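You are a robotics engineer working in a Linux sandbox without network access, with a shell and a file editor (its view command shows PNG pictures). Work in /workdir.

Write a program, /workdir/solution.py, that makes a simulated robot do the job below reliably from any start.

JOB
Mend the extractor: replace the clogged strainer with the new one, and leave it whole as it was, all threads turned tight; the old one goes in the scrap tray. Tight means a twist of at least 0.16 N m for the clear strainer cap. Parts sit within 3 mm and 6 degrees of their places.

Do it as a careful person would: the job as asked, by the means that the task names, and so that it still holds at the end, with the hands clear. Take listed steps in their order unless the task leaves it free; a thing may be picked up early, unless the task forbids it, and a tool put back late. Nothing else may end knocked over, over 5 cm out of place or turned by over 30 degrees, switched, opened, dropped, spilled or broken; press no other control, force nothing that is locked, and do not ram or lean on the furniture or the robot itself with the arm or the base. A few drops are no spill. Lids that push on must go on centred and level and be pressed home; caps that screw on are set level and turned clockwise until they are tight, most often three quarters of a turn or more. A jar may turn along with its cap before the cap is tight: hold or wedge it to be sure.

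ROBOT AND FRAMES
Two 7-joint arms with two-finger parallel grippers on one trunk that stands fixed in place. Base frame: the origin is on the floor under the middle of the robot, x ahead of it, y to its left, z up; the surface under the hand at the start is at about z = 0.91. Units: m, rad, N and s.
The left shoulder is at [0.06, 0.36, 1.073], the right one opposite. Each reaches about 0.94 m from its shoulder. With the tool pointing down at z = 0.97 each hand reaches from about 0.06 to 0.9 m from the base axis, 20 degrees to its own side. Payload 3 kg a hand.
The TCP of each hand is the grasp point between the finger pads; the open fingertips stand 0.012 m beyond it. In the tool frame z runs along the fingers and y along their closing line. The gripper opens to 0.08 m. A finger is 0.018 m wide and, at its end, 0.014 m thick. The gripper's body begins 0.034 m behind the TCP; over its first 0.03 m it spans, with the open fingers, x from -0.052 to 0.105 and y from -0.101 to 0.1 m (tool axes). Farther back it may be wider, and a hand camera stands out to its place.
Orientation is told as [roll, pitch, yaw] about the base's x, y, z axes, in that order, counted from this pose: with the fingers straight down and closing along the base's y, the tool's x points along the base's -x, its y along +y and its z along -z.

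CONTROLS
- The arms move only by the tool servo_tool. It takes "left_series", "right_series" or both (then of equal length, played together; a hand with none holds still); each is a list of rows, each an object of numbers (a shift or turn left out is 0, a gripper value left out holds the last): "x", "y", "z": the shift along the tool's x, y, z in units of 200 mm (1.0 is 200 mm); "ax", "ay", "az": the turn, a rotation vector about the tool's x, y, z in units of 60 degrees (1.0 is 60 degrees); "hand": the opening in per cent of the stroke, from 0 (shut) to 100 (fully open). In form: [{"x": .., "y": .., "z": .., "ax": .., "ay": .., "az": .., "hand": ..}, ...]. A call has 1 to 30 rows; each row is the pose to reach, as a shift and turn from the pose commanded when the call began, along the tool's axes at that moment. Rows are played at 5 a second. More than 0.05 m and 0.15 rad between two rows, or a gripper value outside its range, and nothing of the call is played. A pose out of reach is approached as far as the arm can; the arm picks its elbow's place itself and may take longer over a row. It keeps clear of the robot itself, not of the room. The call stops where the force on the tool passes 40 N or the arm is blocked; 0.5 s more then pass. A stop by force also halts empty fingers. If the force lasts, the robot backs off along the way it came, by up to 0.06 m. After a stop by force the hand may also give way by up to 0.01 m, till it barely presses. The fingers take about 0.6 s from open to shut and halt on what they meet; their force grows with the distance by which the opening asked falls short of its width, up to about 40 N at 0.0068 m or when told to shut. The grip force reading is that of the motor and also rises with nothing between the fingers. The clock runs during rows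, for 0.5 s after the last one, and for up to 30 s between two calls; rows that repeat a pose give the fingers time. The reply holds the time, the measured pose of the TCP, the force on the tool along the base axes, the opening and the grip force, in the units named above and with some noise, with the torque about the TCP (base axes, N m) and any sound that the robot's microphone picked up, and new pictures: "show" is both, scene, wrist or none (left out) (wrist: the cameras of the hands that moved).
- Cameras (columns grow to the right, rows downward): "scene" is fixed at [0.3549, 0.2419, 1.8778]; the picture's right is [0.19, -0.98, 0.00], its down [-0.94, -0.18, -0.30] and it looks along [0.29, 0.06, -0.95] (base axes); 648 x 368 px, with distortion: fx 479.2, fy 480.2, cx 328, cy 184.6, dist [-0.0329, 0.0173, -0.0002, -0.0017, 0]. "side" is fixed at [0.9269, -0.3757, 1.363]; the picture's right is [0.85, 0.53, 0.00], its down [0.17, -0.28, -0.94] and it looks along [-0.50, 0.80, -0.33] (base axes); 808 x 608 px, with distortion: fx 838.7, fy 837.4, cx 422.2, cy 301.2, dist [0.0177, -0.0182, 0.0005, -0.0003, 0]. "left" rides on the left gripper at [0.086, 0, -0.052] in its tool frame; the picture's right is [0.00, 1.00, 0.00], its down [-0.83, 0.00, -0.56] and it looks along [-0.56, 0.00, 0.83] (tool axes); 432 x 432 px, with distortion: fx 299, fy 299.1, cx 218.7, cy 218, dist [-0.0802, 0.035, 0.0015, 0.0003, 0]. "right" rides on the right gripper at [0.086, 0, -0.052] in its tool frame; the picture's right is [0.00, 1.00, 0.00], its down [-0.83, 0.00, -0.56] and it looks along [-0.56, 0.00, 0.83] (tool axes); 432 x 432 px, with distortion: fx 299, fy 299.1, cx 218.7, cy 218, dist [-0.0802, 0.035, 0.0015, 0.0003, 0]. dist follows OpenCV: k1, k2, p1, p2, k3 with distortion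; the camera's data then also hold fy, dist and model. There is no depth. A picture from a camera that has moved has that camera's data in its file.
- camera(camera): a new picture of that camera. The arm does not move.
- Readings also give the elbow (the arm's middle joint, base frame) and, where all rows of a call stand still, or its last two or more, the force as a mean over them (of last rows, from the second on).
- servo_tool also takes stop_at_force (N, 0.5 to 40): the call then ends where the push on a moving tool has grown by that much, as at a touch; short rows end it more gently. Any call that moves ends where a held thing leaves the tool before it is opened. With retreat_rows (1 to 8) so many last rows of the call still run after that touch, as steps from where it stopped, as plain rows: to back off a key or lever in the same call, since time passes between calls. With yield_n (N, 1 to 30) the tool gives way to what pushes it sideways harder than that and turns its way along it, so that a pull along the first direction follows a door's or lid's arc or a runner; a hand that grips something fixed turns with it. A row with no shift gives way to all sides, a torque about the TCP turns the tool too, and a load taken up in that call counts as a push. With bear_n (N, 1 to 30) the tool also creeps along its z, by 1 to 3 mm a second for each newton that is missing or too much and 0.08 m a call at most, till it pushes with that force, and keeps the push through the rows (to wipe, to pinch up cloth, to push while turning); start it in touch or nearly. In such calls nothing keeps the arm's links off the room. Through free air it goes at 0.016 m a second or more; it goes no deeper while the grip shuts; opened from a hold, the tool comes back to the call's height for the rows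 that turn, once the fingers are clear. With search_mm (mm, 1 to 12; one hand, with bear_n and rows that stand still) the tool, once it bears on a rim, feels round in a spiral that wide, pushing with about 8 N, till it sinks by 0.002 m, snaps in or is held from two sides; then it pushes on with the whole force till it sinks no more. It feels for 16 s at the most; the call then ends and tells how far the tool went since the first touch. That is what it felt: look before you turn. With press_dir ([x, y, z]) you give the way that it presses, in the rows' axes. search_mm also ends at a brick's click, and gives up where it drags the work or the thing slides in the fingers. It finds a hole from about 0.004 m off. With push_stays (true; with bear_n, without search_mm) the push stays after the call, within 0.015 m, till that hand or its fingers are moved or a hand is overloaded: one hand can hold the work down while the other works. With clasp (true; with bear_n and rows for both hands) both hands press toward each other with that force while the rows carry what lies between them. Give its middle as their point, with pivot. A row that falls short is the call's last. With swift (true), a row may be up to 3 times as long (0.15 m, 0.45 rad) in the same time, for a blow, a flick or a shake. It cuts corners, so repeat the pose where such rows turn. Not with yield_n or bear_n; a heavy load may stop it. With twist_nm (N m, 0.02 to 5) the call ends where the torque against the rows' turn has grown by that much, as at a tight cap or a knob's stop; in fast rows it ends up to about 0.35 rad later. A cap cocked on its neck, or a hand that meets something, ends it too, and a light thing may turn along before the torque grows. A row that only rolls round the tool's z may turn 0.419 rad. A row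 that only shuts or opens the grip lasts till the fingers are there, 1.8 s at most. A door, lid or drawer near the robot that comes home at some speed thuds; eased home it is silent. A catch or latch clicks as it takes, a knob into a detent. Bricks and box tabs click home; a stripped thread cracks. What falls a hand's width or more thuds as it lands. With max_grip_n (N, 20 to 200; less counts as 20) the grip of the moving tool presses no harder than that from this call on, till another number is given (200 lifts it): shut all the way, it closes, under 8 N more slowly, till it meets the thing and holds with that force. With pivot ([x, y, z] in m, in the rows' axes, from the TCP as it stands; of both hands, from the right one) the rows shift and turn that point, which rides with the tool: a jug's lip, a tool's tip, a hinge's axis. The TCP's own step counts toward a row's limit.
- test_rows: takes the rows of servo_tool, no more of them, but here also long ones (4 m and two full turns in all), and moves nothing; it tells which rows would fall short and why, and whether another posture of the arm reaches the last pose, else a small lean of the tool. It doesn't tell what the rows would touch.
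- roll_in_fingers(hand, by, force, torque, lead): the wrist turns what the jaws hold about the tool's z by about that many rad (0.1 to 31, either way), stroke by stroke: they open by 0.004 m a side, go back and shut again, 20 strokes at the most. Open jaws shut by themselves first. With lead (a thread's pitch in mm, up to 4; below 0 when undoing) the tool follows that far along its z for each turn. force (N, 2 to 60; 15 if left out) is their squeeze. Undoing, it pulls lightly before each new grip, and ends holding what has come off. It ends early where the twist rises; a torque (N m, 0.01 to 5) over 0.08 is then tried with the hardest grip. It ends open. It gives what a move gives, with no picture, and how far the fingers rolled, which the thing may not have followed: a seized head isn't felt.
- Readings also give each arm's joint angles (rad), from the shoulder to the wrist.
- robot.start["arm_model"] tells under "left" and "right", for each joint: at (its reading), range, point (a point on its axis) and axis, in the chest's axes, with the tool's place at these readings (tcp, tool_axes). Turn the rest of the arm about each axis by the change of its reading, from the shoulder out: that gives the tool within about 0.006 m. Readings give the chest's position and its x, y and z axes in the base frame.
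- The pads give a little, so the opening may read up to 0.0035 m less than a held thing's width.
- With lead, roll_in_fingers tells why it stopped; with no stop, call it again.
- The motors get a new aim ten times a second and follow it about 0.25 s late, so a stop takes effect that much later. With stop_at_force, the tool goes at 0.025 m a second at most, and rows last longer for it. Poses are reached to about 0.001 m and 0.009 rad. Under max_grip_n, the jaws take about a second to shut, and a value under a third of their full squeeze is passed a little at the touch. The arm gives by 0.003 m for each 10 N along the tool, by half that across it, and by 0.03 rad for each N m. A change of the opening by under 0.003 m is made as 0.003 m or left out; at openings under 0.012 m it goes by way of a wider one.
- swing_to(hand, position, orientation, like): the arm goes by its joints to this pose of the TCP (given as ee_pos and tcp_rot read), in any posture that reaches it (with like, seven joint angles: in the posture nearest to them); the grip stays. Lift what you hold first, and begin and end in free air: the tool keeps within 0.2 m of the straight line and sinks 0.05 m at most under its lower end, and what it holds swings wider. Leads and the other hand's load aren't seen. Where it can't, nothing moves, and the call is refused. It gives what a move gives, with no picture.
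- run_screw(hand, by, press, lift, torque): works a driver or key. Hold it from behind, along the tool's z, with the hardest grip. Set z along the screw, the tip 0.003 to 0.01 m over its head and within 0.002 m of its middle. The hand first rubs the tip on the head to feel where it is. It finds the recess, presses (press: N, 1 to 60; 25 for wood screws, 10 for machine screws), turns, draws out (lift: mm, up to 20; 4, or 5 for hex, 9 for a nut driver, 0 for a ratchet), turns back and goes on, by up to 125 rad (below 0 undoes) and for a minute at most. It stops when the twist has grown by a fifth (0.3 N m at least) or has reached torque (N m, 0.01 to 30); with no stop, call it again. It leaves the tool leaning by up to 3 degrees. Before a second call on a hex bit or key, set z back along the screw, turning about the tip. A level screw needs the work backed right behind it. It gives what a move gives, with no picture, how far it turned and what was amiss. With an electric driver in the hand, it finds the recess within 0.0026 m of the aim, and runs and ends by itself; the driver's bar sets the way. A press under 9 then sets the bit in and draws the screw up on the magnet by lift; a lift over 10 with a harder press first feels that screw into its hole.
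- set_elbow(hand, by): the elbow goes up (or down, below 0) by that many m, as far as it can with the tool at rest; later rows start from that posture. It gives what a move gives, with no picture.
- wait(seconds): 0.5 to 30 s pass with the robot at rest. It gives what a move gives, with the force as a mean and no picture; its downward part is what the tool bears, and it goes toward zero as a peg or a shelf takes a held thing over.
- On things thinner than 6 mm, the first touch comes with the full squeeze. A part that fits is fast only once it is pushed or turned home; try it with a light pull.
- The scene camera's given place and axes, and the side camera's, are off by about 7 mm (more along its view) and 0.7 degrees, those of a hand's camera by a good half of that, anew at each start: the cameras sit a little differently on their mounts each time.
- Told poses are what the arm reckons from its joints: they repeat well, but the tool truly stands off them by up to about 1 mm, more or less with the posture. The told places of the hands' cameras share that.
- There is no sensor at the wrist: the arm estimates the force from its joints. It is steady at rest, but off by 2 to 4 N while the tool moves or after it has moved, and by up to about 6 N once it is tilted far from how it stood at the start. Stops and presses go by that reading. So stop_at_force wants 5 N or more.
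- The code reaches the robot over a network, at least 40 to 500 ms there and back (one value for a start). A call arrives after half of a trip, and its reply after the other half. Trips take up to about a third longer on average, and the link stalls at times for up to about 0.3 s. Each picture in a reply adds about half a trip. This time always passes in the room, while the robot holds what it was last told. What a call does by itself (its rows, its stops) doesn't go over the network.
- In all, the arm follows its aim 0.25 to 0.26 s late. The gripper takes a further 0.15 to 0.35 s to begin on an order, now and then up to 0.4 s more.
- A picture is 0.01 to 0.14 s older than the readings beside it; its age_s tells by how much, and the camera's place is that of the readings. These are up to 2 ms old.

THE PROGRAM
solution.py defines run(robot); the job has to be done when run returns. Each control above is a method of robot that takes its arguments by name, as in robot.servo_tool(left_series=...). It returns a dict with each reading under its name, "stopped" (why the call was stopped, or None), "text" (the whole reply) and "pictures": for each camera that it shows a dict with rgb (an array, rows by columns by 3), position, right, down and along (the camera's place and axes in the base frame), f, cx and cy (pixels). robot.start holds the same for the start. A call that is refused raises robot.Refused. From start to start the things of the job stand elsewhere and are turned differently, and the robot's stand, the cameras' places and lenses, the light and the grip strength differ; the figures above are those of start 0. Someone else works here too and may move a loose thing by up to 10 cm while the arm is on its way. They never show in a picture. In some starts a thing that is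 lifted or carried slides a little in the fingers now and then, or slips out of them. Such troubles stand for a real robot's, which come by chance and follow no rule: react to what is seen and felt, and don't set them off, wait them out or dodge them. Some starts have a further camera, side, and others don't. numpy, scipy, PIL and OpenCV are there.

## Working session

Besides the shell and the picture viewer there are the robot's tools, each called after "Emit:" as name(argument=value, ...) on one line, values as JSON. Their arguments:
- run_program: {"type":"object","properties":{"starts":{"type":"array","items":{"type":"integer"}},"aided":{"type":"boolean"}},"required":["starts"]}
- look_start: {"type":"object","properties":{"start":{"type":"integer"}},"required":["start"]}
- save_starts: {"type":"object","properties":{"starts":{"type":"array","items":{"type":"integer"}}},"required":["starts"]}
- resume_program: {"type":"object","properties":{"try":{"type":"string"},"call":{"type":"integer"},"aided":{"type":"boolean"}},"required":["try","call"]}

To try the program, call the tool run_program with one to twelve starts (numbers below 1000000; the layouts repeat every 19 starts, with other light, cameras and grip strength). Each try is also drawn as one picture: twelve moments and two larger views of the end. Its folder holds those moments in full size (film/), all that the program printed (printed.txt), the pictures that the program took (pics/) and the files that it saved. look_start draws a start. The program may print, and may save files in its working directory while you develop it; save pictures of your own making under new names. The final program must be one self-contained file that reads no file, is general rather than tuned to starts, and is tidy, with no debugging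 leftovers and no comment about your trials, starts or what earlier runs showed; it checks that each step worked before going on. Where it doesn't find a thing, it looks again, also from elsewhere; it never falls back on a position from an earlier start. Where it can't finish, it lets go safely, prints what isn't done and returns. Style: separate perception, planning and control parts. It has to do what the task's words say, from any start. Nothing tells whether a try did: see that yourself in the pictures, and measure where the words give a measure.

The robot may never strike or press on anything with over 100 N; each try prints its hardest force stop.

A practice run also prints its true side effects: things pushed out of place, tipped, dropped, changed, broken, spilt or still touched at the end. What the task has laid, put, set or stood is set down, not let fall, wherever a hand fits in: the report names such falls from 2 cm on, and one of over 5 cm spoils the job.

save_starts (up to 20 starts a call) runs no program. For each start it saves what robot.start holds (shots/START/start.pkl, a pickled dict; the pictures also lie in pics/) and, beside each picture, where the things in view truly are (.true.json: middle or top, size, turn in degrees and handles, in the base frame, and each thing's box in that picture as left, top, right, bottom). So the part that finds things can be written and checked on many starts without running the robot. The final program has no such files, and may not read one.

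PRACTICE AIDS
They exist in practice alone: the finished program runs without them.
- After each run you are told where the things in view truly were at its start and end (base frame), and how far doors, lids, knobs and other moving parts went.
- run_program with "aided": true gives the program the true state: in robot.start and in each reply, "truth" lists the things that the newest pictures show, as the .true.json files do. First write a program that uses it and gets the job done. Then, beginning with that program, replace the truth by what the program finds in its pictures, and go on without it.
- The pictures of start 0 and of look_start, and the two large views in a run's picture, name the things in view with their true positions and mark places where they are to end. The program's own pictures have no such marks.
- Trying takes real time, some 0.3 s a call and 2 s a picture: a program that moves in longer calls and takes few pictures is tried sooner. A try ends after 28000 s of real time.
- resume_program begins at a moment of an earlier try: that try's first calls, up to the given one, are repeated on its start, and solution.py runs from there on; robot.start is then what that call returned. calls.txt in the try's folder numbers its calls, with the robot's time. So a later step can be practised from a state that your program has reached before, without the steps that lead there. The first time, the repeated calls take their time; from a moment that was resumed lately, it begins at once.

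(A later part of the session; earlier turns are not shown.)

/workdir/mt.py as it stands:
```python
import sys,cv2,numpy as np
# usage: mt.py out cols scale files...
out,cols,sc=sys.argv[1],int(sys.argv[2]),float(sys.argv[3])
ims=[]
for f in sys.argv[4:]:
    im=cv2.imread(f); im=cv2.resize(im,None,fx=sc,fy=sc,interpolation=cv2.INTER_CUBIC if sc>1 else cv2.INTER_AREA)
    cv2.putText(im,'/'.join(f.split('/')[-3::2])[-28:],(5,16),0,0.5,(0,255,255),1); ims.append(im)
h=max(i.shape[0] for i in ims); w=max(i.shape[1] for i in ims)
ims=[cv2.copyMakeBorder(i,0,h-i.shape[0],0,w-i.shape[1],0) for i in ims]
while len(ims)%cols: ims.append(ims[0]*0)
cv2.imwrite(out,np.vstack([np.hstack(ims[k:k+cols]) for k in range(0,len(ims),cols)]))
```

```bash
cd /workdir; cat src/p0_head.py src/p8_hand.py
```

```text
"""Replaces the extractor's clogged strainer with the new one and screws the clear cap back on."""
from contextlib import suppress
from dataclasses import dataclass, field, replace
from itertools import chain, combinations, islice, product

import cv2
import numpy as np
from scipy import ndimage
from scipy.optimize import least_squares
from scipy.spatial.transform import Rotation

# ---------------------------------------------------------------------------------------------------------
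# Sizes (m) and geometry
# ---------------------------------------------------------------------------------------------------------

COUNTER_HEIGHT = 0.91
DECK = 0.075                 # over the counter: the extractor's top, on which the strainer stands
CAP_SEAT = 0.085             # the rim of the tight cap
NECK_TOP = 0.101
TANK_TOP = 0.108
TRAY_FLOOR = 0.004
TRAY_RIM = 0.025
TRAY_HALF = np.array([0.055, 0.045])
BODY_MIDDLE, BODY_HALF = 0.043, np.array([0.085, 0.060])      # from the neck's axis toward the tank
TANK_MIDDLE, TANK_HALF = 0.083, np.array([0.037, 0.051])
WALL_DISTANCE = 0.168        # from the neck's axis: the extractor's far end and a little more
THREAD_LEAD = 0.004 / (2 * np.pi)
UP = np.array([0.0, 0.0, 1.0])


def unit(vectors):
    return vectors / np.maximum(np.linalg.norm(vectors, axis=-1, keepdims=True), 1e-12)


def lattice(*ranges):
    return np.stack(np.meshgrid(*ranges, indexing="ij"), -1).reshape(-1, len(ranges))


def span(half, step):
    count = int(round(half / step))
    return np.arange(-count, count + 1) * step


def at_height(xy, height):
    return np.concatenate([xy, np.broadcast_to(np.asarray(height)[..., None], xy.shape[:-1] + (1,))], -1)


def heading(angle):
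    return np.stack([np.cos(angle), np.sin(angle), np.zeros_like(angle)], -1)


def angle_between(a, b):
    return float(np.arccos(np.clip(a @ b, -1, 1)))


def wrapped(angle):
    return (angle + np.pi) % (2 * np.pi) - np.pi


@dataclass
class Footprint:
    """Where a flat-bottomed thing stands on the counter, and how it is turned."""
    xy: np.ndarray
    yaw: float

    def to_base(self, local):
        c, s = np.cos(self.yaw), np.sin(self.yaw)
        return self.xy + np.asarray(local) @ np.array([[c, s], [-s, c]])

    def to_local(self, xy):
        c, s = np.cos(self.yaw), np.sin(self.yaw)
        return (xy - self.xy) @ np.array([[c, -s], [s, c]])


@dataclass
class Placement:
    """A round part's middle and the direction from its foot to its top."""
    centre: np.ndarray
    axis: np.ndarray

    @property
    def tilt(self):
        return angle_between(self.axis, UP)

    @property
    def azimuth(self):
        return np.arctan2(self.axis[1], self.axis[0])


@dataclass
class Pose:
    """The tool's place and orientation. At zero angles the fingers point down."""
    position: np.ndarray
    yaw: float = 0.0
    pitch: float = 0.0
    roll: float = 0.0

    @property
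    def axes(self):
        return Rotation.from_euler("xyz", [self.roll, self.pitch, self.yaw]).as_matrix() * [-1, 1, -1]

    def shifted(self, shift):
        return replace(self, position=self.position + shift)

    def at_level(self, height):
        return self.shifted((height - self.position[2]) * UP)

    def to_base(self, points):
        return self.position + points @ self.axes.T

    def toward(self, goal, share):
        return Pose(*(mine + share * (other - mine) for mine, other in zip(vars(self).values(), vars(goal).values())))


@dataclass
class Hold:
    """A part's middle between the fingers, and how far its top leans toward the camera, in the tool's frame."""
    x: float
    z: float
    lean: float

    def placement(self, pose):
        return Placement(pose.to_base([self.x, 0, self.z]), pose.axes @ [np.sin(self.lean), 0, -np.cos(self.lean)])

    def pose_for(self, centre, yaw, tilt=0.0):
        """The tool's pose that puts the part's middle there, with its top tilted toward the yaw's heading."""
        pose = Pose(np.zeros(3), yaw, wrapped(self.lean + tilt))
        return pose.shifted(centre - self.placement(pose).centre)

    @staticmethod
    def of(placement, pose):
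        centre, axis = (placement.centre - pose.position) @ pose.axes, placement.axis @ pose.axes
        return Hold(centre[0], centre[2], np.arctan2(axis[0], -axis[2]))


@dataclass
class Scene:
    """What is known of the workplace."""
    counter: float = COUNTER_HEIGHT
    wall: float = np.inf             # the y that nothing may pass, left of the extractor
    extractor: Footprint = None      # origin on the neck's axis, x toward the tank
    tray: Footprint = None
    parts: dict = field(default_factory=dict)           # placements of the parts whose place is known
    lost: dict = field(default_factory=dict)            # where the parts that are being sought were last seen
    taken: list = field(default_factory=list)           # the axes of parts as they were picked up
    bare: tuple = None               # bare points of the counter, and the bare radius round each

    def on_neck(self, part, foot):
        """A part upright on the neck's axis, with its foot that high over the counter."""
        return Placement(at_height(self.extractor.xy, self.counter + foot + part.height / 2), UP)

    def level(self, xy):
        """The height on which a thing would rest there."""
        local = self.extractor.to_local(xy)
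        height = DECK * (np.abs(local - [BODY_MIDDLE, 0]) < BODY_HALF).all(-1)
        height = np.where((np.abs(local - [TANK_MIDDLE, 0]) < TANK_HALF).all(-1), TANK_TOP, height)
        return self.counter + np.where(self.in_tray(xy), TRAY_FLOOR, height)

    def in_tray(self, xy):
        return (np.abs(self.tray.to_local(xy)) < TRAY_HALF).all(-1)

    def may_hold_part(self, xy):
        """Whether a part may have come to rest there: by the things of the job, or where the counter was bare."""
        if not self.bare or min(np.linalg.norm(xy - thing.xy) for thing in (self.extractor, self.tray)) < 0.18:
            return True
        points, room = self.bare
        return (room - np.linalg.norm(points - xy, axis=1)).max() > 0.02

    def off_neck(self, placement):
        return np.linalg.norm(placement.centre[:2] - self.extractor.xy)

    def lose_track(self, part):
        self.lost[part] = self.parts.pop(part).centre

    def note(self, part, placement):
        self.lost.pop(part, None)
        self.parts[part] = placement

    def move_extractor(self, footprint):
        """Takes a new place for the extractor, and for the parts in or on its neck."""
        for part, placement in self.parts.items():
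            if self.off_neck(placement) < 0.01:
                self.parts[part] = replace(placement, centre=at_height(footprint.xy, placement.centre[2]))
        self.extractor = footprint
CARRY_GUARD = 12             # N, the push at which a carry stops
STROKE = (-1.2, 1.5)         # the yaws between which the cap is turned
THREAD_START = 0.008         # of the cap over its seat, where the thread begins
REGRIP_OPENING = CAP.width + 0.016
STOP_TWIST = 0.35            # N m, the rise that ends a stroke
NIP_TWIST = 0.6              # the reading up to which the cap is then turned on
TIGHT_TWIST = 0.35           # what it has to hold, a good deal more than the 0.16 asked for


class Hand:
    """Moves the gripper through the scene, takes hold of parts, sets them down and turns the cap."""

    def __init__(self, arm, scene):
        self.arm, self.scene = arm, scene
        self.part = self.hold = None

    @property
    def load(self):
        return self.hold.placement(self.arm.pose)

    @property
    def holds_straight(self):
        return abs(self.hold.lean) < 0.15 and abs(self.hold.x) < 0.008

    @property
    def on_thread(self):
        return (self.part is CAP and self.scene.off_neck(self.load) < 0.005 and self.load.tilt < 0.12
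                and self.foot_height < NECK_TOP + 0.002)

    @property
    def foot_height(self):
        return self.load.centre[2] - self.part.height / 2 - self.scene.counter

    def points(self, opening=None):
        points = hand_points(opening or self.arm.opening)
        return np.vstack([points, load_points(self.part, self.hold)]) if self.part else points

    def route_to(self, goal, opening=None):
        return route(self.scene, self.arm.pose, goal, self.points(opening))

    def travel(self, goal, opening=None):
        """Goes to a pose. A load is carried low, and stops at a light touch."""
        if self.part:
            self.arm.move(sagged(self.scene, self.route_to(goal), self.points()), stop_at_force=CARRY_GUARD)
            return
        if abs(self.arm.winding) > MAX_WINDING:
            self.rise_clear()
            self.arm.unwind()
        self.arm.move(self.route_to(goal, opening), opening)

    def rise_clear(self):
        self.arm.move([self.arm.pose.at_level(max(self.arm.pose.position[2], self.scene.counter + 0.22))])

    def first_reached(self, poses):
        return next((pose for pose in poses[:14]
                     if self.arm.reaches(self.route_to(pose.shifted(APPROACH * UP)) + [pose])), None)

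    def close_on(self, part, play=0.005):
        opening = self.arm.opening
        self.arm.set_fingers(0.0, max_grip_n=part.grip_force)
        self.arm.set_fingers(0.0)
        if not -0.005 < self.arm.opening - part.width < play:
            self.arm.set_fingers(opening)
            raise Setback(f"the fingers did not close on the {part.name}")

    def grip(self, part, play=0.005):
        self.close_on(part, play)
        self.part, self.hold = part, Hold.of(self.scene.parts.pop(part), self.arm.pose)

    def release(self):
        """Lets go of a part that rests on something, and rises clear of it."""
        part, placement, level = self.part, self.load, self.arm.pose.position[2]
        self.arm.set_fingers(self.arm.opening + OPENING_PLAY[0])
        self.scene.parts[part] = placement
        self.part = self.hold = None
        if abs(placement.axis[2]) > 0.7 and self.scene.off_neck(placement) > 0.01:
            self.strip_off(part, level - 0.016)
        self.arm.move([self.arm.pose.at_level(level + 0.055)])

    def strip_off(self, part, level):
        """Frees a standing part that has clung to an opening finger: pushes the finger down along it, and away."""
        for _ in range(3):
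            pose, side = self.arm.pose, self.arm.pose.axes[:, 1]
            sighting = fit_near([self.arm.look()], part, self.scene.parts[part], reach=0.016)
            drag = (sighting.placement.centre - pose.position) @ side
            if not sighting.likely or abs(drag) < 0.008:
                return
            self.scene.parts[part] = sighting.placement
            pressed = pose.at_level(level)
            self.arm.play(through([pose, pressed, pressed.shifted(drag * side)], 0.002), stop_at_force=35)

    def check_grip(self):
        if self.part and self.arm.opening < self.part.radius:
            part = self.part
            self.scene.lost[part] = self.load.centre
            self.part = self.hold = None
            self.arm.set_fingers(opening_for(part))
            raise Setback(f"the {part.name} has slipped out of the fingers")

    def check_hold(self):
        """Looks whether the part is still in the fingers, and whether it has slid. Gives the view."""
        view, pose = self.arm.look(), self.arm.pose
        sighting = fit_held(view, self.part, pose, self.hold)
        if sighting.score < MIN_HELD_SCORE:
            self.arm.wait(1.0)
        elif hold_differs(self.part, self.hold, Hold.of(sighting.placement, pose)):
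            self.hold = Hold.of(sighting.placement, pose)
        self.check_grip()
        return view

    def lift(self):
        start = self.arm.pose
        if self.arm.feel_toward(start.shifted(0.012 * UP), force=14):
            self.arm.play([self.arm.pose.at_level(start.position[2])])
            raise Setback(f"the {self.part.name} did not come free")
        self.arm.move([start.shifted(APPROACH * UP)], stop_at_force=CARRY_GUARD)
        self.check_grip()

    def lower(self, goal):
        """Brings the load down to where the goal puts it. Gives how far over that place it came to rest."""
        centre, tilt = self.hold.placement(goal).centre, goal.pitch - self.hold.lean
        self.travel(goal.shifted(APPROACH * UP))
        self.check_hold()
        goal = self.hold.pose_for(centre, goal.yaw, tilt)
        self.arm.settle(goal.shifted(APPROACH * UP))
        for _ in range(2):
            self.arm.feel_toward(goal.shifted(-0.012 * UP))
            self.check_grip()
            if self.load.centre[2] - centre[2] < 0.004:
                break
        return self.load.centre[2] - centre[2]

    def shift(self, part, goal):
        """Carries a part by a makeshift grasp until the tool is over the goal, and lays it down there."""
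        self.grip(part, play=FULL_OPENING)
        try:
            self.lift()
            self.travel(goal.shifted(APPROACH * UP))
        finally:
            if self.part:
                self.let_go_below()
                self.scene.lose_track(part)

    def feel_for_opening(self):
        self.arm.play([self.arm.pose] * 5, bear_n=4, search_mm=4)
        self.check_grip()

    def turn_cap(self, angle, turn, **options):
        """Each call starts from where the cap holds the hand, so that the arm doesn't drag the extractor."""
        calls = int(np.ceil(abs(angle) / (turn * ROWS_PER_CALL)))
        for _ in range(calls):
            stopped = self.arm.play(orbit(self.arm.pose, self.load.centre[:2], angle / calls, turn), **options)
            if stopped:
                return stopped
        return None

    def regrip_cap(self, xy, yaw):
        """Opens a little, turns back round the cap and takes it anew, straight and centred."""
        centre = at_height(xy, self.load.centre[2])
        self.arm.set_fingers(REGRIP_OPENING)
        self.hold = Hold(0.0, CAP.height / 2 - GRIP_DEPTH, 0.0)
        goal = self.hold.pose_for(centre, yaw)
        self.arm.move([goal])
        self.arm.settle(goal)
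        self.close_on(CAP)

    def cap_is_free(self):
        """Pulls lightly: the hand follows a free cap, and is held back by one that is on its thread."""
        start = self.arm.pose
        self.arm.play([start.shifted(0.003 * UP)] * 2)
        if self.arm.pose.position[2] - start.position[2] > 0.0022:
            return True
        self.arm.play([self.arm.pose.shifted(-0.003 * UP)])
        return False

    def unscrew(self):
        xy = self.load.centre[:2]
        for _ in range(10):
            if self.cap_is_free():
                return
            self.regrip_cap(xy, STROKE[0])
            if self.turn_cap(STROKE[1] - STROKE[0], 0.11):
                raise Setback("the cap does not turn")
        raise Setback("the cap does not come off")

    def start_thread(self):
        self.turn_cap(STROKE[0] - self.arm.pose.yaw, 0.11, bear_n=5)
        if self.foot_height > CAP_SEAT + THREAD_START + 0.003:
            raise Setback("the cap has not found its thread")

    def tighten(self):
        for _ in range(14):
            self.regrip_cap(self.scene.extractor.xy, STROKE[1])
            if self.turn_cap(STROKE[0] - STROKE[1], 0.04, twist_nm=STOP_TWIST) and self.nip_up() > TIGHT_TWIST:
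                return
        raise Setback("the cap does not get tight")

    def nip_up(self):
        """Turns on in tiny steps and lets go. Gives the twist that the cap held: the reading drifts while the arm
        moves, so only its drop at letting go counts."""
        for _ in range(32):
            self.turn_cap(-0.01, 0.01)
            if self.arm.twist > NIP_TWIST:
                break
        loaded = self.arm.twist
        self.arm.set_fingers(REGRIP_OPENING)
        return loaded - self.arm.twist

    def recover(self):
        """After a setback: notes a loss, and lets go of a cap that may be on its thread."""
        self.arm.wait(1.5)
        with suppress(Setback):
            self.check_grip()
            if self.on_thread:
                self.release()

    def let_go_below(self):
        """Sets the load down on whatever lies under it."""
        self.arm.feel_toward(self.arm.pose.at_level(self.scene.counter))
        self.release()
```

```bash
cd /workdir; cat src/p6_plan.py src/p7_arm.py
```

```text
# ---------------------------------------------------------------------------------------------------------
# Planning
# ---------------------------------------------------------------------------------------------------------

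SHOULDER = np.array([0.06, 0.36, 1.073])
STRETCHES = (0.175, 0.695)   # the least and the most from shoulder to wrist
EASY_STRETCH = 0.40          # with the wrist nearer than this, the elbow gives way to the side
WRIST_STOP = 1.55            # the yaw from the arm's bearing that keeps the last joint off its end
CAMERA_PLACE = np.array([0.086, 0.0, -0.052])
CAMERA_LOOK = np.array([-0.56, 0.0, 0.83])
YAWS = np.arange(-3.4, 2.01, 0.1)
EASY_YAW = 0.2
PITCHES = span(1.2, 0.1)
MAX_PITCH = 1.25
FULL_OPENING = 0.08
FINGER_WIDTH = 0.018
OPENING_PLAY = (0.024, 0.01)       # by how much the fingers are wider than what they go round
GRIP_DEPTH = 0.011           # of the TCP under a part's end
APPROACH = 0.034             # the last stretch of a descent, which is made by touch
TRAVEL_HEIGHT = 0.06         # of the fingers over the counter
CARRY_HEIGHT = 0.02          # of a load over the counter
SLIDE = 0.012                # how far a load may have slid out of the fingers unseen
ROOMY, TIGHT = 0.022, 0.002  # clearances
CALIBRATION_POSES = (        # from the counter under the neck
    Pose(np.array([0.0, 0.0, 0.22]), -1.3), Pose(np.array([-0.01, -0.01, 0.19]), -0.6),
    Pose(np.array([-0.03, -0.05, 0.25]), 0.0, -0.15, 0.3), Pose(np.array([0.02, 0.0, 0.21]), 0.0, 0.35),
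    Pose(np.array([0.0, -0.01, 0.24]), 0.9), Pose(np.array([0.0, 0.0, 0.22]), 1.84),
    Pose(np.array([0.0, 0.0, 0.175]), 1.3))
OVERVIEWS = ((-0.06, -0.13, 0.0, 0.2), (0.02, -0.22, 0.0, 0.1), (-0.09, 0.03, 1.2, 0.2), (0.17, 0.0, 0.8, -0.1),
             (-0.03, -0.42, -0.6, 0.1), (0.2, -0.25, 0.0, -0.1))          # aim from the neck, yaw, pitch
SCOUTING_POSES = (Pose(np.array([0.40, 0.33, 1.25]), 0.2, 0.1), Pose(np.array([0.28, 0.33, 1.27]), 0.3, 0.35),
                  Pose(np.array([0.50, 0.25, 1.22]), 0.6), Pose(np.array([0.40, 0.10, 1.25])))
RIGHT_HAND_ASIDE = Pose(np.array([0.38, -0.25, 1.25]))


def opening_for(part):
    return part.width + OPENING_PLAY[0]


def hand_points(opening):
    """Points on the gripper's body, camera and fingers, in the tool's frame."""
    palm = lattice(span(0.033, 0.0165), span(0.102, 0.0146), [-0.034, -0.1])
    camera = lattice(np.linspace(-0.054, 0.107, 12), span(0.025, 0.025), [-0.036, -0.08])
    finger = np.vstack([lattice(FINGER_WIDTH * span(0.5, 0.5), [0, 0.007, 0.014], [0.012, -0.008]),
                        lattice([-0.011, 0.011], [0.008, 0.028], [-0.025])]) + [0, opening / 2, 0]
    return np.vstack([palm, camera, finger, finger * [1, -1, 1]])


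def load_points(part, hold):
    """Points round both ends of a held part, in the tool's frame, with room for it to slide."""
    axis, across = np.array([[np.sin(hold.lean), 0, -np.cos(hold.lean)], [np.cos(hold.lean), 0, np.sin(hold.lean)]])
    angles, ends = lattice(np.arange(8) * np.pi / 4, [-0.5, 0.5]).T[..., None]
    rim = np.cos(angles) * across + np.sin(angles) * [0, 1, 0]
    points = [hold.x, 0, hold.z] + ends * part.height * axis + part.radius * rim
    return np.vstack([points, points + [0, 0, SLIDE]])


def wrist_place(pose):
    """The wrist's joint stands behind the tool and off its axis, toward the shoulder."""
    along = pose.axes[:, 2]
    behind = pose.position - 0.21 * along
    inward = unit((SHOULDER - behind) * [1, 1, 0])
    return behind + 0.088 * unit(inward - (inward @ along) * (along - UP) / (1 - along[2]))


def stretch(pose):
    return np.linalg.norm(wrist_place(pose) - SHOULDER)


def within_reach(pose):
    x, y, _ = pose.position - SHOULDER
    return STRETCHES[0] < stretch(pose) < STRETCHES[1] and pose.yaw - np.arctan2(y, x) < WRIST_STOP


def obstacles(scene, without):
    """Boxes as footprint, half sizes and top."""
    def box(frame, middle, half, height):
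        return Footprint(frame.to_base(middle), frame.yaw), np.array(half), scene.counter + height

    if scene.extractor:
        yield box(scene.extractor, [BODY_MIDDLE, 0], BODY_HALF, DECK)
        yield box(scene.extractor, [TANK_MIDDLE, 0], TANK_HALF, TANK_TOP)
        yield box(scene.extractor, [0, 0], [0.022, 0.022], NECK_TOP)
    if scene.tray:
        yield box(scene.tray, [0, 0], TRAY_HALF, TRAY_FLOOR)
        for side in (1, -1):
            yield box(scene.tray, [side * (TRAY_HALF[0] - 0.003), 0], [0.003, TRAY_HALF[1]], TRAY_RIM)
            yield box(scene.tray, [0, side * (TRAY_HALF[1] - 0.003)], [TRAY_HALF[0], 0.003], TRAY_RIM)
    for part, placement in scene.parts.items():
        if part not in without:
            half = [part.rest_height(placement.tilt + np.pi / 2), part.radius]
            yield (Footprint(placement.centre[:2], placement.azimuth), np.array(half),
                   placement.centre[2] + part.rest_height(placement.tilt))


def gaps(scene, points, without=(), vertical=2.0):
    """How far points keep from everything, with a lost part standing on any of it. Heights are known best,
    so they count `vertical` times."""
    points = points - max([part.height for part in scene.lost], default=0.0) * UP
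    nearest = np.minimum(vertical * (points[..., 2] - scene.counter), scene.wall - points[..., 1])
    for footprint, half, top in obstacles(scene, without):
        beyond = np.concatenate([np.abs(footprint.to_local(points[..., :2])) - half,
                                 vertical * (points[..., 2:] - top)], -1)
        nearest = np.minimum(nearest, np.linalg.norm(np.maximum(beyond, 0), axis=-1) + np.minimum(beyond.max(-1), 0))
    return nearest


def clearances(scene, poses, points, without=()):
    """For each pose, how far the tool's points and the wrist keep from everything."""
    tool = gaps(scene, np.array([pose.to_base(points) for pose in poses]), without).min(1)
    wrist = gaps(scene, np.array([wrist_place(pose) for pose in poses]), without, 1.0) - 0.065
    return np.minimum(tool, wrist)


def ranked(scene, poses, costs, points, without=()):
    """The clear poses within reach that differ from one another, the cheapest and roomiest first."""
    usable = [i for i, pose in enumerate(poses) if within_reach(pose) and within_reach(pose.shifted(0.08 * UP))]
    if not usable:
        return []
    room = clearances(scene, [poses[i] for i in usable], points, without)
    chosen = []
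    for k in np.argsort(np.array(costs)[usable] + 2 * np.maximum(0.008 - room, 0) - np.minimum(room, ROOMY)):
        pose = poses[usable[k]]
        novel = all(abs(pose.yaw - other.yaw) + abs(pose.pitch - other.pitch) > 0.29 for other in chosen)
        if novel and room[k] > TIGHT:
            chosen.append(pose)
    return chosen


def between(start, goal, step, turn):
    """Even steps from one pose to another, without the first."""
    angle = np.linalg.norm([goal.yaw - start.yaw, goal.pitch - start.pitch, goal.roll - start.roll])
    count = int(max(1, np.ceil(np.linalg.norm(goal.position - start.position) / step), np.ceil(angle / turn)))
    return [start.toward(goal, (i + 1) / count) for i in range(count)]


def through(corners, step=0.03, turn=0.11):
    return [pose for start, goal in zip(corners, corners[1:]) for pose in between(start, goal, step, turn)]


def orbit(pose, xy, angle, turn):
    """Poses that follow the cap's thread about a vertical axis; a positive angle undoes it."""
    count = int(np.ceil(abs(angle) / turn))
    return [replace(pose, yaw=pose.yaw + done, position=at_height(Footprint(xy, done).to_base(pose.position[:2] - xy),
                                                                  pose.position[2] + THREAD_LEAD * done))
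            for done in angle * np.arange(1, count + 1) / count]


def level_for(scene, pose, points, height):
    """The tool's level at which the lowest of its points is that high over the counter."""
    return scene.counter + height - (points @ pose.axes[2]).min()


def route(scene, start, goal, points):
    """Corners of a way up, across and down, as low as is roomy and, if need be, bent away from the wall."""
    def raised(pose, rise):
        return pose.at_level(max(pose.position[2], level_for(scene, pose, points, TRAVEL_HEIGHT + rise)))

    best, best_room = None, -np.inf
    for rise, dodge in sorted(lattice(np.arange(0, 0.22, 0.01), [0, 0.05, 0.11]).tolist(), key=sum):
        across = [raised(start, rise), raised(goal, rise)]
        if dodge:
            across[1:1] = [pose.shifted([0, -dodge, 0]) for pose in across]
        room = clearances(scene, across[:1] + through(across, 0.012, 0.15), points).min()
        if room > best_room + 0.001:
            best, best_room = across, room
        if room >= ROOMY:
            break
    return [start] + best + [goal]


def sagged(scene, corners, points):
    """A route brought down until a load just clears what it passes, so that it never has far to fall."""
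    def lowest(pose):
        levels = np.r_[level_for(scene, pose, points, CARRY_HEIGHT):pose.position[2]:0.01, pose.position[2]]
        cramped = clearances(scene, [pose.at_level(level) for level in levels], points) < ROOMY
        return levels[np.flatnonzero(np.r_[True, cramped[:-1] | cramped[-1]]).max()]

    across = corners[1:2] + through(corners[1:-1], 0.012, 0.11)
    needed = np.r_[corners[0].position[2], ndimage.maximum_filter1d([lowest(pose) for pose in across], 3),
                   corners[-1].position[2]]
    levels = np.minimum(np.maximum.accumulate(needed), np.maximum.accumulate(needed[::-1])[::-1])
    return [pose.at_level(level) for pose, level in zip(across + corners[-1:], levels[1:])]


def viewpoint(target, distance, yaw, pitch):
    """The pose from which the hand's camera looks at a target."""
    pose = Pose(np.zeros(3), yaw, pitch)
    return pose.shifted(target - pose.to_base(CAMERA_PLACE + distance * CAMERA_LOOK))


def overview_poses(scene):
    """Clear poses within reach that together show the counter round the extractor."""
    poses = []
    for x, y, yaw, pitch in OVERVIEWS:
        target = at_height(scene.extractor.xy + [x, y], scene.counter)
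        options = [viewpoint(target, distance, yaw, pitch) for distance in (0.42, 0.37, 0.32)]
        poses += [pose for pose, room in zip(options, clearances(scene, options, hand_points(FULL_OPENING)))
                  if room > ROOMY and within_reach(pose)][:1]
    return poses


def viewpoints_round(scene, target):
    """Three clear poses that look at a target from different sides."""
    poses = [viewpoint(target, distance, yaw, pitch)
             for distance, yaw, pitch in lattice([0.2, 0.26, 0.34], np.arange(-2.1, 1.51, 0.3), [0.2, 0, -0.25, -0.5])]
    room = clearances(scene, poses, hand_points(FULL_OPENING))
    poses = [pose for pose, gap in zip(poses, room) if gap > ROOMY and within_reach(pose)]
    chosen = []

    def merit(pose):
        eye = pose.to_base(CAMERA_PLACE) - target
        apart = min([angle_between(unit(eye), unit(other.to_base(CAMERA_PLACE) - target)) for other in chosen] + [0.8])
        effort = 0.3 * abs(pose.pitch) + 0.02 * abs(pose.yaw - EASY_YAW) + 2 * max(EASY_STRETCH - stretch(pose), 0)
        return apart - 2 * np.linalg.norm(eye) - effort

    while poses and len(chosen) < 3:
        chosen.append(max(poses, key=merit))
    return sorted(chosen, key=lambda pose: pose.yaw)


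def stances(part):
    """Tilts in which a part can be set down, each with its cost. A slightly tilted one rocks back upright, and one
    that leans on its top's rim sinks onto its side."""
    rocking = 0.4 * np.arctan2(part.radius, part.height / 2)
    price = 0.0 if part is OLD else 0.3
    leaning = (rocking, 0.03), (np.pi / 2, price), (2.1, price + 0.15)
    return [(0.0, 0.0), (np.pi, 3 * price)] + [(side * tilt, cost) for tilt, cost in leaning for side in (1, -1)]


def settled(scene, part, placement):
    """How a part comes to rest that is let go like this."""
    if abs(placement.axis[2]) > 0.7:
        axis = np.sign(placement.axis[2]) * UP
        xy = (placement.centre - placement.axis * axis[2] * part.height / 2)[:2]
    else:
        axis, xy = heading(placement.azimuth), placement.centre[:2]
    return Placement(at_height(xy, scene.level(xy) + part.rest_height(np.arccos(axis[2]))), axis)


def set_down_cost(part, hold):
    """The cost of the best stance that this hold allows on a bare counter."""
    costs = [1.0]
    for tilt, cost in stances(part):
        pose = hold.pose_for(part.rest_height(tilt) * UP, 0.0, tilt)
        if abs(pose.pitch) < MAX_PITCH and pose.to_base(hand_points(opening_for(part)))[:, 2].min() > 0.004:
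            costs.append(cost + 0.02 * abs(pose.pitch))
    return min(costs)


def yaws_along(azimuth):
    return [yaw for yaw in azimuth + np.pi * np.arange(-3, 3) if YAWS[0] <= yaw <= YAWS[-1]]


def grasps(scene, part):
    """Sets of poses, each with its opening, that take a part by its wall near its upper end, and allow it to be
    stood up as far as may be."""
    placement = scene.parts[part]
    end = 1 if placement.tilt < 2.2 else -1
    point = placement.centre + end * (part.height / 2 - GRIP_DEPTH) * placement.axis
    if np.sin(placement.tilt) < 0.12:
        families = [YAWS]
    else:
        families = [[yaw] for yaw in yaws_along(placement.azimuth)]
        point = point + 0.004 * np.sin(placement.tilt) * UP
    poses, costs = [], []
    for yaws in families:
        for pitch in PITCHES:
            cost = set_down_cost(part, Hold.of(placement, Pose(point, yaws[0], pitch))) + 0.03 * abs(pitch)
            poses += [Pose(point, yaw, pitch) for yaw in yaws]
            costs += [cost + 0.002 * abs(yaw - EASY_YAW) for yaw in yaws]
    for opening in part.width + np.array(OPENING_PLAY):
        yield ranked(scene, poses, costs, hand_points(opening), without=[part]), opening


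def makeshift_grasps(scene, part):
    """Sets of poses, each with its opening, that take a lying part anywhere along its wall or by its ends."""
    placement = scene.parts[part]
    by_wall = part.width, 0.0, placement.centre + 0.004 * UP + span(0.016, 0.008)[:, None] * placement.axis
    by_ends = part.height, np.pi / 2, [placement.centre + (part.radius - 0.008) * UP]
    for skew, (width, turn, points) in product((0.0, 0.3, -0.3, 0.55, -0.55), (by_wall, by_ends)):
        opening = (width + FINGER_WIDTH * np.sin(abs(skew))) / np.cos(skew) + OPENING_PLAY[1]
        yaws = yaws_along(placement.azimuth + turn + skew)
        poses = [Pose(point, yaw, pitch) for point, yaw, pitch in product(points, yaws, PITCHES)]
        costs = [0.03 * abs(pose.pitch) + 0.5 * np.linalg.norm(pose.position - placement.centre) for pose in poses]
        if opening < FULL_OPENING:
            yield ranked(scene, poses, costs, hand_points(opening), without=[part]), opening


def onward_cost(scene, part, placement):
    """The cost of standing a part up that has been laid down like this. Ways of lying that were tried cost more."""
    ways, _ = next(grasps(replace(scene, parts={**scene.parts, part: placement}), part))
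    tried = sum(placement.axis @ axis > 0.85 for axis in scene.taken)
    return min((set_down_cost(part, Hold.of(placement, way)) for way in ways), default=2.0) + 0.1 * tried


def clear_poses(scene, part, grasp):
    """Poses that leave a lying part, taken in this makeshift pose, where it can be taken properly."""
    now, poses, costs = scene.parts[part], [], []
    for (rank, xy), turn in product(enumerate(free_spots(scene, part)), span(1.6, 0.8)):
        then = Placement(at_height(xy, scene.counter + part.radius), heading(now.azimuth + turn))
        if YAWS[0] <= grasp.yaw + turn <= YAWS[-1]:
            poses.append(replace(grasp.shifted(then.centre - now.centre), yaw=grasp.yaw + turn))
            costs.append(onward_cost(scene, part, then) + 0.003 * (rank + abs(turn)))
    return ranked(scene, poses, costs, hand_points(FULL_OPENING), without=[part])


def set_down_poses(scene, part, hold, spots):
    """Poses that leave a held part at rest on one of the spots; lying, it is turned so that it can be stood up."""
    poses, costs = [], []
    for (rank, xy), (tilt, cost) in product(enumerate(spots), stances(part)):
        centre = at_height(xy, scene.level(xy) + part.rest_height(tilt))
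        stopgap = part is not OLD and abs(np.cos(tilt)) < 0.7
        for yaw in YAWS[::4] if stopgap else YAWS:
            pose = hold.pose_for(centre, yaw, tilt)
            if abs(pose.pitch) < MAX_PITCH:
                onward = onward_cost(scene, part, settled(scene, part, hold.placement(pose))) if stopgap else 0.0
                poses.append(pose)
                costs.append(cost + onward + 0.003 * rank + 0.03 * abs(pose.pitch) + 0.002 * abs(yaw - EASY_YAW))
    return ranked(scene, poses, costs, hand_points(opening_for(part)))


def free_spots(scene, part):
    """Bare places near the extractor where a part can be put aside, the best first."""
    xy, bare = scene.bare
    room = np.minimum(bare, gaps(scene, at_height(xy, scene.counter + 0.02), vertical=10.0))
    for other in scene.parts.values():
        room = np.minimum(room, np.linalg.norm(xy - other.centre[:2], axis=1) - 0.03)
    room = np.where(scene.in_tray(xy), 0, room)
    costs = (np.linalg.norm(xy - scene.extractor.xy, axis=1) - 6 * np.minimum(room, 0.07)
             + 3 * np.maximum(np.linalg.norm(xy - SHOULDER[:2], axis=1) - 0.68, 0))
    left, spots = [i for i in np.argsort(costs) if room[i] > part.radius + 0.012], []
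    while len(left) and len(spots) < 8:
        spots.append(xy[left[0]])
        left = np.array(left)[np.linalg.norm(xy[left] - spots[-1], axis=1) > 0.05]
    return spots
# ---------------------------------------------------------------------------------------------------------
# Control
# ---------------------------------------------------------------------------------------------------------

ROWS_PER_CALL = 26
MAX_WINDING = 0.4


class Setback(Exception):
    """Something went wrong that is worth another try."""
    weight = 1


class Missing(Setback):
    """A whole search has not found a thing."""
    weight = 4


class Bump(Setback):
    """The arm has met something where the way was thought to be free."""
    weight = 2


class OutOfGrasp(Setback):
    """The fingers can't get round a part."""
    weight = 3


class Arm:
    """One arm, moved by poses in the base frame."""

    def __init__(self, robot, side):
        self.robot, self.side = robot, side
        self.readings = robot.start
        self.mount_error = None

    def reading(self, name):
        return np.array(self.readings[f"{self.side}_{name}"], float)

    @property
    def pose(self):
        roll, pitch, yaw = self.reading("tcp_rot")
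        return Pose(self.reading("ee_pos"), yaw - 2 * np.pi if yaw > 2.5 else yaw, pitch, roll)

    @property
    def opening(self):
        return float(self.reading("gripper_width"))

    @property
    def twist(self):
        """The torque against a clockwise turn about the vertical."""
        return float(self.reading("ft_torque")[2])

    @property
    def winding(self):
        """How far the upper arm is turned about its own length."""
        return float(self.reading("joint angles")[2])

    def series(self, poses, opening=None):
        """Rows for these poses. A turn is counted on beyond half a circle, so that it keeps its way."""
        here, rows, turn = self.pose, [], np.zeros(3)
        for pose in poses:
            shift = (pose.position - here.position) @ here.axes
            short = Rotation.from_matrix(here.axes.T @ pose.axes).as_rotvec()
            turn = min(short, short - 2 * np.pi * unit(short), key=lambda way: np.linalg.norm(way - turn))
            rows.append(dict(zip(("x", "y", "z", "ax", "ay", "az"), np.r_[shift / 0.2, turn / (np.pi / 3)].tolist())))
            if opening is not None:
                rows[-1]["hand"] = 100 * min(opening / FULL_OPENING, 1.0)
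        return {f"{self.side}_series": rows}

    def play(self, poses, opening=None, **options):
        """Plays poses as rows. Gives why the arm stopped early, or None."""
        count = int(np.ceil(len(poses) / ROWS_PER_CALL))
        for rows in np.array_split(np.arange(len(poses)), count):
            if rows[0] and np.linalg.norm(poses[rows[0] - 1].position - self.pose.position) > 0.015:
                return "the way is out of reach"
            try:
                self.readings = self.robot.servo_tool(**self.series([poses[i] for i in rows], opening), **options)
            except self.robot.Refused as refusal:
                return str(refusal)
            if self.readings["stopped"]:
                return self.readings["stopped"]
        return None

    def move(self, corners, opening=None, **options):
        """Goes through poses in free air."""
        stopped = self.play(through([self.pose, *corners]) + [corners[-1]], opening, **options)
        if stopped:
            raise (Bump if "force" in stopped or "blocked" in stopped else Setback)(f"the arm stopped: {stopped}")

    def settle(self, goal):
        """Takes up what a move to the goal has left over."""
        for _ in range(2):
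            if not self.is_at(goal, 0.0003, 0.004):
                self.move([goal])
        if not self.is_at(goal, 0.003, 0.04):
            raise Setback("a pose is out of reach")

    def is_at(self, goal, distance, angle):
        here = self.pose
        return (np.linalg.norm(goal.position - here.position) < distance
                and Rotation.from_matrix(here.axes.T @ goal.axes).magnitude() < angle)

    def feel_toward(self, goal, force=6):
        """Goes slowly toward the goal. Tells whether something was met on the way."""
        return bool(self.play(between(self.pose, goal, 0.002, 0.02), stop_at_force=force))

    def reaches(self, corners):
        try:
            reply = self.robot.test_rows(**self.series(through([self.pose, *corners], 0.2, 0.6)))
        except self.robot.Refused:
            return False
        return "every row is in reach" in reply["text"]

    def unwind(self):
        """Turns the upper arm back, lest the elbow swing out to the wall. Small swings keep the tool in its place."""
        place = dict(position=self.reading("ee_pos").tolist(), orientation=self.reading("tcp_rot").tolist())
        for _ in range(int(abs(self.winding) / MAX_WINDING)):
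            like = self.reading("joint angles") + np.clip(self.winding, -0.5, 0.5) * np.array([1, 0, -1, 0, 0, 0, 0])
            with suppress(self.robot.Refused):
                self.readings = self.robot.swing_to(hand=self.side, like=like.tolist(), **place)

    def set_fingers(self, opening, **options):
        self.play([self.pose] * 3, opening, **options)

    def wait(self, seconds):
        self.readings = self.robot.wait(seconds=seconds)

    def look(self):
        picture = self.robot.camera(camera=self.side)["pictures"][self.side]
        return hand_view(picture, self.mount_error, self.pose, self.opening)
```

```bash
cd /workdir; P=runs/052_start538/pics; python3 mt.py v/a538.png 4 0.8 $P/043_left.png $P/110_left.png $P/116_left.png $P/118_left.png $P/120_left.png $P/125_left.png $P/128_left.png $P/133_left.png $P/136_left.png $P/140_left.png $P/144_left.png $P/147_left.png; cat src/p3_scene.py | head -5; cat src/p4_find.py; cat dev/x_res.py dev/x_par.py dev/trace.py dev/common.py
```

```text
MIN_EXTRACTOR_SCORE = 0.35
MIN_TRAY_SCORE = 0.6


def channels(view):
MIN_PART_SCORE = 0.4         # where a part is expected
MIN_FOUND_SCORE = 0.47       # where it is sought
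MIN_CLEAR_SCORE = 0.73       # where one picture has to do
MIN_HELD_SCORE = 0.3
LEVEL_FREEDOM = np.array([0.003, 0.003, 0.0002, 0.001, 0.001, 0.1])
UPRIGHT_FREEDOM = np.array([0.003, 0.003, 0.003, 0.001, 0.001, 0.1])
HELD_FREEDOM = np.array([0.002, 0.0003, 0.002, 0.005, 0.06, 0.005])
FULL_FREEDOM = np.array([0.003, 0.003, 0.003, 0.1, 0.1, 0.1])


@dataclass
class Sighting:
    score: float
    placement: Placement

    @property
    def likely(self):
        return self.score > MIN_PART_SCORE


def head_tint(view, part, placement):
    """The colour ratios of the part's head, on the side that faces the camera."""
    toward = view.position - placement.centre
    front = unit(toward - (toward @ placement.axis) * placement.axis)
    angles, heights = lattice(span(0.6, 0.15), part.height / 2 - 0.005 + span(0.002, 0.001)).T[..., None]
    radial = np.cos(angles) * front + np.sin(angles) * np.cross(placement.axis, front)
    pixels = view.project(placement.centre + heights * placement.axis + 0.9 * part.radius * radial)
    return -np.diff(np.log(np.median(sample(view.rgb, pixels), axis=0) + 5))


def sighting_at(views, part, centre, axis):
    placement = Placement(centre, axis)
    if part.tint and all(np.abs(head_tint(view, part, placement) - part.tint).max() > 0.19 for view in views):
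        return Sighting(0.0, placement)
    return Sighting(score_poses(views, part, centre[None], axis[None], n=FINE)[0], placement)


def fit_part(views, part, centres, axes, freedom, frame=np.eye(3)):
    """Refines the best of the given poses. `freedom` tells how far it may shift and turn in the frame's axes."""
    best = score_poses(views, part, centres, axes, blur=2.0).argmax()

    def pose_of(x):
        return centres[best] + frame @ x[:3], Rotation.from_rotvec(frame @ x[3:]).apply(axes[best])

    return sighting_at(views, part, *refine_pose(views, part, pose_of, freedom))


def fit_near(views, part, placement, reach=0.012, rise=0.0):
    """A part near a placement, whose height is known to within `rise`."""
    centres = placement.centre + lattice(span(reach, 0.002), span(reach, 0.002), span(rise, 0.003))
    return fit_part(views, part, centres, np.tile(placement.axis, (len(centres), 1)),
                    LEVEL_FREEDOM + [0, 0, rise, 0, 0, 0])


def fit_freely(views, part, placement):
    """A part near a placement that may have settled at another height or tilt. It takes several views."""
    shifts = lattice(span(0.004, 0.002), span(0.004, 0.002), span(0.012, 0.003))
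    return fit_part(views, part, placement.centre + shifts, np.tile(placement.axis, (len(shifts), 1)), FULL_FREEDOM)


def fit_held(view, part, pose, hold):
    """A part between the fingers. The farther it would have slid or swivelled, the better that has to fit."""
    expected = hold.placement(pose)

    def best_within(shift, swivel):
        slides = lattice(span(shift, 0.0015), span(shift, 0.0015), span(swivel, 0.05))
        placements = [Hold(hold.x + x, hold.z + z, hold.lean + lean).placement(pose) for x, z, lean in slides]
        return fit_part([view], part, np.array([p.centre for p in placements]),
                        np.array([p.axis for p in placements]), HELD_FREEDOM, pose.axes)

    def merit(sighting):
        return (sighting.score - 0.6 * angle_between(sighting.placement.axis, expected.axis)
                - 12 * np.linalg.norm(sighting.placement.centre - expected.centre))

    return max((best_within(*reach) for reach in ((0, 0), (0.003, 0), (0.006, 0.15), (0.012, 0.4))), key=merit)


def busy_places(views, part, scene, xy):
    """Those of the places that some view shows and that no view shows as plain."""
    shown, plain = np.zeros(len(xy), bool), np.zeros(len(xy), bool)
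    centres = at_height(xy, scene.level(xy) + 0.02)
    for view in views:
        gx, gy = gradients(view, 2.0)
        to_edge = ndimage.distance_transform_edt((gx * gx + gy * gy).sum(-1) < 0.1 ** 2).astype(np.float32)
        pixels = view.project(centres)
        metres = sample(to_edge, pixels) / view.focal[0] * np.linalg.norm(centres - view.position, axis=1)
        shown |= view.shows(pixels)
        plain |= view.shows(pixels) & (metres > part.radius + 0.006)
    return xy[shown & ~plain]


def resting_poses(part, scene, xy, upright):
    """The poses in which a part can rest at these places, or only the upright ones."""
    axes = UP[None] if upright else np.vstack([UP, -UP, heading(np.arange(16) * np.pi / 8)])
    axes, xy = np.tile(axes, (len(xy), 1)), np.repeat(xy, len(axes), 0)
    return at_height(xy, scene.level(xy) + part.rest_height(np.arccos(axes[:, 2]))), axes


def neck_poses(part, scene, xy):
    """The upright poses of a part in or on the neck, if that is among the places."""
    if not (np.linalg.norm(xy - scene.extractor.xy, axis=1) < 0.01).any():
        return [], []
    offsets = lattice(span(0.006, 0.003), span(0.006, 0.003), np.arange(0, NECK_TOP - DECK + 0.001, 0.002))
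    return scene.on_neck(part, DECK).centre + offsets, np.tile(UP, (len(offsets), 1))


def leaning_poses(part, scene, xy):
    """Random poses of a part that is propped on the neck, the extractor's body or the tray."""
    random = np.random.default_rng(0)
    beside = np.array([scene.level(xy + offset) for offset in lattice(span(0.025, 0.025), span(0.025, 0.025))])
    xy = xy[(beside > scene.counter).any(0)]
    xy = np.repeat(xy, min(120, 50000 // max(len(xy), 1)), 0)
    axes = unit(random.normal(size=(len(xy), 3)) + 0.8 * UP)
    heights = scene.level(xy) + part.rest_height(np.arccos(axes[:, 2])) + random.uniform(0, 0.028, len(xy))
    return at_height(xy, heights), axes


def distinct_best(scores, centres, axes, count):
    """The numbers of the best poses that differ from one another."""
    left, chosen = np.argsort(-scores)[:3000], []
    while len(left) and len(chosen) < count:
        chosen.append(left[0])
        left = left[(np.linalg.norm(centres[left] - centres[left[0]], axis=1) > 0.012)
                    | (axes[left] @ axes[left[0]] < 0.85)]
    return chosen


def best_sightings(views, part, centres, axes, freedom):
    """Narrows many rough poses down to a few fitted ones."""
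    if not len(centres):
        return []
    random = np.random.default_rng(0)
    chosen = distinct_best(score_poses(views, part, centres, axes, blur=2.5), centres, axes, 40)
    centres, axes = centres[chosen], axes[chosen]
    for blur, scale in ((2.5, 1.0), (2.0, 0.7), (1.5, 0.4), (1.0, 0.25)):
        steps = random.normal(size=(len(centres), 60, 6)) * freedom * scale
        steps[:, 0] = 0
        tried = centres[:, None] + steps[..., :3], unit(axes[:, None] + np.cross(steps[..., 3:], axes[:, None]))
        scores = score_poses(views, part, *(values.reshape(-1, 3) for values in tried), blur).reshape(len(centres), -1)
        centres, axes = (values[np.arange(len(scores)), scores.argmax(1)] for values in tried)
    return [fit_part(views, part, centres[[i]], axes[[i]], freedom)
            for i in distinct_best(scores.max(1), centres, axes, 8)]


def search_part(views, part, scene, around, reach, upright=False):
    """Likely sightings of a part within reach of a place, the best first. Leaning takes several views to tell."""
    xy = busy_places(views, part, scene, lattice(span(reach, 0.004), span(reach, 0.004)) + around[:2])
    sightings = best_sightings(views, part, *resting_poses(part, scene, xy, upright), LEVEL_FREEDOM)
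    if len(views) > 1 and not upright:
        sightings += best_sightings(views, part, *neck_poses(part, scene, xy), UPRIGHT_FREEDOM)
        leaning = best_sightings(views, part, *leaning_poses(part, scene, xy), FULL_FREEDOM)
        sightings += [replace(sighting, score=sighting.score - 0.04) for sighting in leaning]
    return sorted((one for one in sightings if one.score > MIN_FOUND_SCORE), key=lambda one: -one.score)


def hold_differs(part, hold, other):
    """Whether two holds differ by more than one picture can be wrong."""
    foot_shift = other.x - hold.x - (other.lean - hold.lean) * part.height / 2
    return abs(foot_shift) > 0.0013 or abs(other.z - hold.z) > 0.0025 or abs(other.lean - hold.lean) > 0.05
import re
def prepare_test(robot, job):
    sc = job.scene; log = open('/workdir/runs/%s/log.txt' % RUN).read()
    m = re.search(r'calibrate_mount  -> \[2: \[(.*?)\] S\(\S+ \[(.*?)\]', log)
    job.arm.mount_error = np.array(m.group(1).split(), float)
    sc.bare, neck, tray = pickle.load(open('/workdir/runs/%s/bare.pkl' % RUN, 'rb'))
    sc.counter = float(m.group(2).split()[2]) - .105; sc.extractor = Footprint(neck, 1.57); sc.wall = neck[1] + .168
    sc.tray = Footprint(tray, float(re.search(r'find_tray.*yaw=np.float64\(([-\d.]+)', log).group(1)))
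    sc.parts = {p: Placement(np.array(v), UP) for p, v in PARTS.items()}; sc.lost = {p: np.array(v) for p, v in LOST.items()}
    for n in ['prepare', 'take_cap_off', 'discard_old_strainer', 'insert_new_strainer'][:SKIP]: setattr(job, n, lambda: None)
RUN='035_start411'; SKIP=3; PARTS={CAP:[.461,.363,.935],OLD:[.307,.335,.942]}; LOST={NEW:[.356,.485,1.04]}
import sys, time, traceback, pickle, functools
np.set_printoptions(precision=4, suppress=True, linewidth=200)
LOG = open('log.txt', 'w', buffering=1)
STATE = {}; ELB = []
def note(*a): print('%6.1f' % STATE['job'].arm.readings.get('clock', 0), *a, file=LOG)
def brief(v):
    if isinstance(v, Sighting): return 'S(%.2f %s tilt %.0f az %.0f)' % (v.score, v.placement.centre, np.degrees(v.placement.tilt), np.degrees(v.placement.azimuth))
    if isinstance(v, Pose): return 'P(%s y%.2f p%.2f)' % (v.position, v.yaw, v.pitch)
    if isinstance(v, Part): return v.name
    if isinstance(v, View): return 'view'
    if isinstance(v, (list, tuple)): return '[%d: %s]' % (len(v), ' '.join(brief(x) for x in v[:2]))
    if isinstance(v, float): return '%.4f' % v
    return str(v)[:90] if isinstance(v, (np.ndarray, str, bool, int, Footprint)) or v is None else ''
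def traced(f, name, extra=None):
    @functools.wraps(f)
    def g(*a, **k):
        t = time.time()
        try: r = f(*a, **k)
        except Setback as e:
            note(name, 'SETBACK', e); raise
        note(name, ' '.join(brief(x) for x in a if isinstance(x, Part)), '->', brief(r), extra(a[0]) if extra else '', '(%.0fs)' % (time.time() - t)); return r
    return g
def hs(h):
    a = h.arm
    return '| %s w %.4f F %s Tz %.2f %s' % (brief(a.pose), a.opening, a.reading('contact_force').round(1), a.reading('ft_torque')[2], 'hold %.4f %.4f %.3f foot %.4f' % (h.hold.x, h.hold.z, h.hold.lean, h.foot_height) if h.part else '')
for n in ('find_extractor', 'set_down_poses', 'find_tray', 'fit_near', 'fit_held', 'fit_freely', 'search_part', 'calibrate_mount', 'turn_extractor', 'free_spots'):
    globals()[n] = traced(globals()[n], n)
for n in ('first_reached', 'grip', 'release', 'check_hold', 'lift', 'lower', 'feel_for_opening', 'cap_is_free', 'start_thread', 'nip_up', 'regrip_cap', 'recover', 'shift', 'let_go_below'):
    setattr(Hand, n, traced(getattr(Hand, n), n, hs))
_play = Arm.play
def play(self, poses, opening=None, **k):
    r = _play(self, poses, opening, **k)
    if self.side == 'left': ELB.append(np.r_[self.reading('elbow')[1] - STATE['job'].scene.wall, self.reading('joint angles')[[0, 2, 6]]])
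    heard = [l for l in self.readings['text'].split('\n') if l.startswith('heard')]
    if r or heard: note('  stop', r, heard, brief(self.pose), self.reading('contact_force'))
    if len(poses) == 1 and STATE['job'].hand.part is CAP and abs(self.pose.position[2] - 1.035) < .004: print('%.2f' % self.reading('ft_torque')[2], end=' ', file=LOG)
    return r
Arm.play = play
_unwind = Arm.unwind
class Spy:
    def __init__(self, arm): self.arm, self.real, self.Refused = arm, arm.robot, arm.robot.Refused
    def swing_to(self, **k):
        r = self.real.swing_to(**k)
        note('  unwind', self.arm.reading('joint angles').round(2), '->', np.round(r['left_joint angles'], 2), brief(self.arm.pose), r['stopped']); return r
def unwind(self):
    spy = self.robot = Spy(self)
    try: _unwind(self)
    finally: self.robot = spy.real
Arm.unwind = unwind
def run(robot):
    job = STATE['job'] = Job(robot)
    if 'prepare_test' in globals(): prepare_test(robot, job)
    t = time.time()
    try: job.run()
    except Exception:
        traceback.print_exc(file=LOG); print(traceback.format_exc()[-600:])
    note('elbow-wall, j1, j3, j7: min', np.nanmin(np.where(np.isfinite(ELB), ELB, np.nan), 0), 'max', np.max(ELB, 0))
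    if job.scene.bare: pickle.dump((job.scene.bare, job.scene.extractor.xy, job.scene.tray.xy), open('bare.pkl', 'wb'))
    note('end', '%.0fs real' % (time.time() - t))
import pickle,glob,sys,time
MIN_EXTRACTOR_SCORE=MIN_TRAY_SCORE=0
for f in sorted(glob.glob('/workdir/src/p[0-5]*.py')): exec(compile(open(f).read(),f,'exec'))
np.set_printoptions(precision=2,suppress=True,linewidth=200)
key=lambda s:int(s.split('start')[1])
RUNS=sorted(glob.glob('/workdir/runs/009_start*')+glob.glob('/workdir/runs/010_start*')+['/workdir/runs/008_start1'],key=key)
DROPS=sorted(glob.glob('/workdir/runs/011_start*'),key=key)
def data(r): return pickle.load(open(r+'/data.pkl','rb'))
NAMES={'clear strainer cap':CAP,'strainer':NEW,'clogged strainer':OLD}
def draw(v,part,c,a,im=None,S=3,col=(0,255,0)):
    if im is None: im=cv2.resize(v.rgb,None,fx=S,fy=S,interpolation=cv2.INTER_CUBIC)
    px,nm,w,t=edges_in_view(v,part,c[None],a[None],20)
    for p,ww in zip(px[0],w[0]):
        if ww>0: cv2.circle(im,tuple(np.round((p+.5)*S-.5).astype(int).tolist()),1,col,-1)
    return im
def pose_of(e):
    r,p,y=Rotation.from_matrix(e['R']*[-1,1,-1]).as_euler('xyz'); return Pose(e['p'],y,p,r)
def staged(D):
    stage=0; order=['clear strainer cap','clogged strainer','strainer','clear strainer cap']; prev=''
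    for e in D[10:-1]:
        if e['tag']=='hover' and prev in('left','socket'): stage+=1
        prev=e['tag']; yield stage,order[stage],e
def tile(ims,cols,out='/workdir/v/a.png'):
    ims=list(ims)
    while len(ims)%cols: ims.append(ims[0]*0)
    cv2.imwrite(out,np.vstack([np.hstack(ims[k:k+cols]) for k in range(0,len(ims),cols)])[...,::-1])
def hv(e,x=None): return hand_view(e['pic'],x,pose_of(e),e['w'])
def scene_of(e,D,cc):
    K=e['known']; t=K['scrap']
    return Scene(cc[2]-.105,cc[1]+.168,Footprint(cc[:2],np.pi/2),Footprint(np.array(t['top'][:2]),np.radians(t['yaw'])))
```

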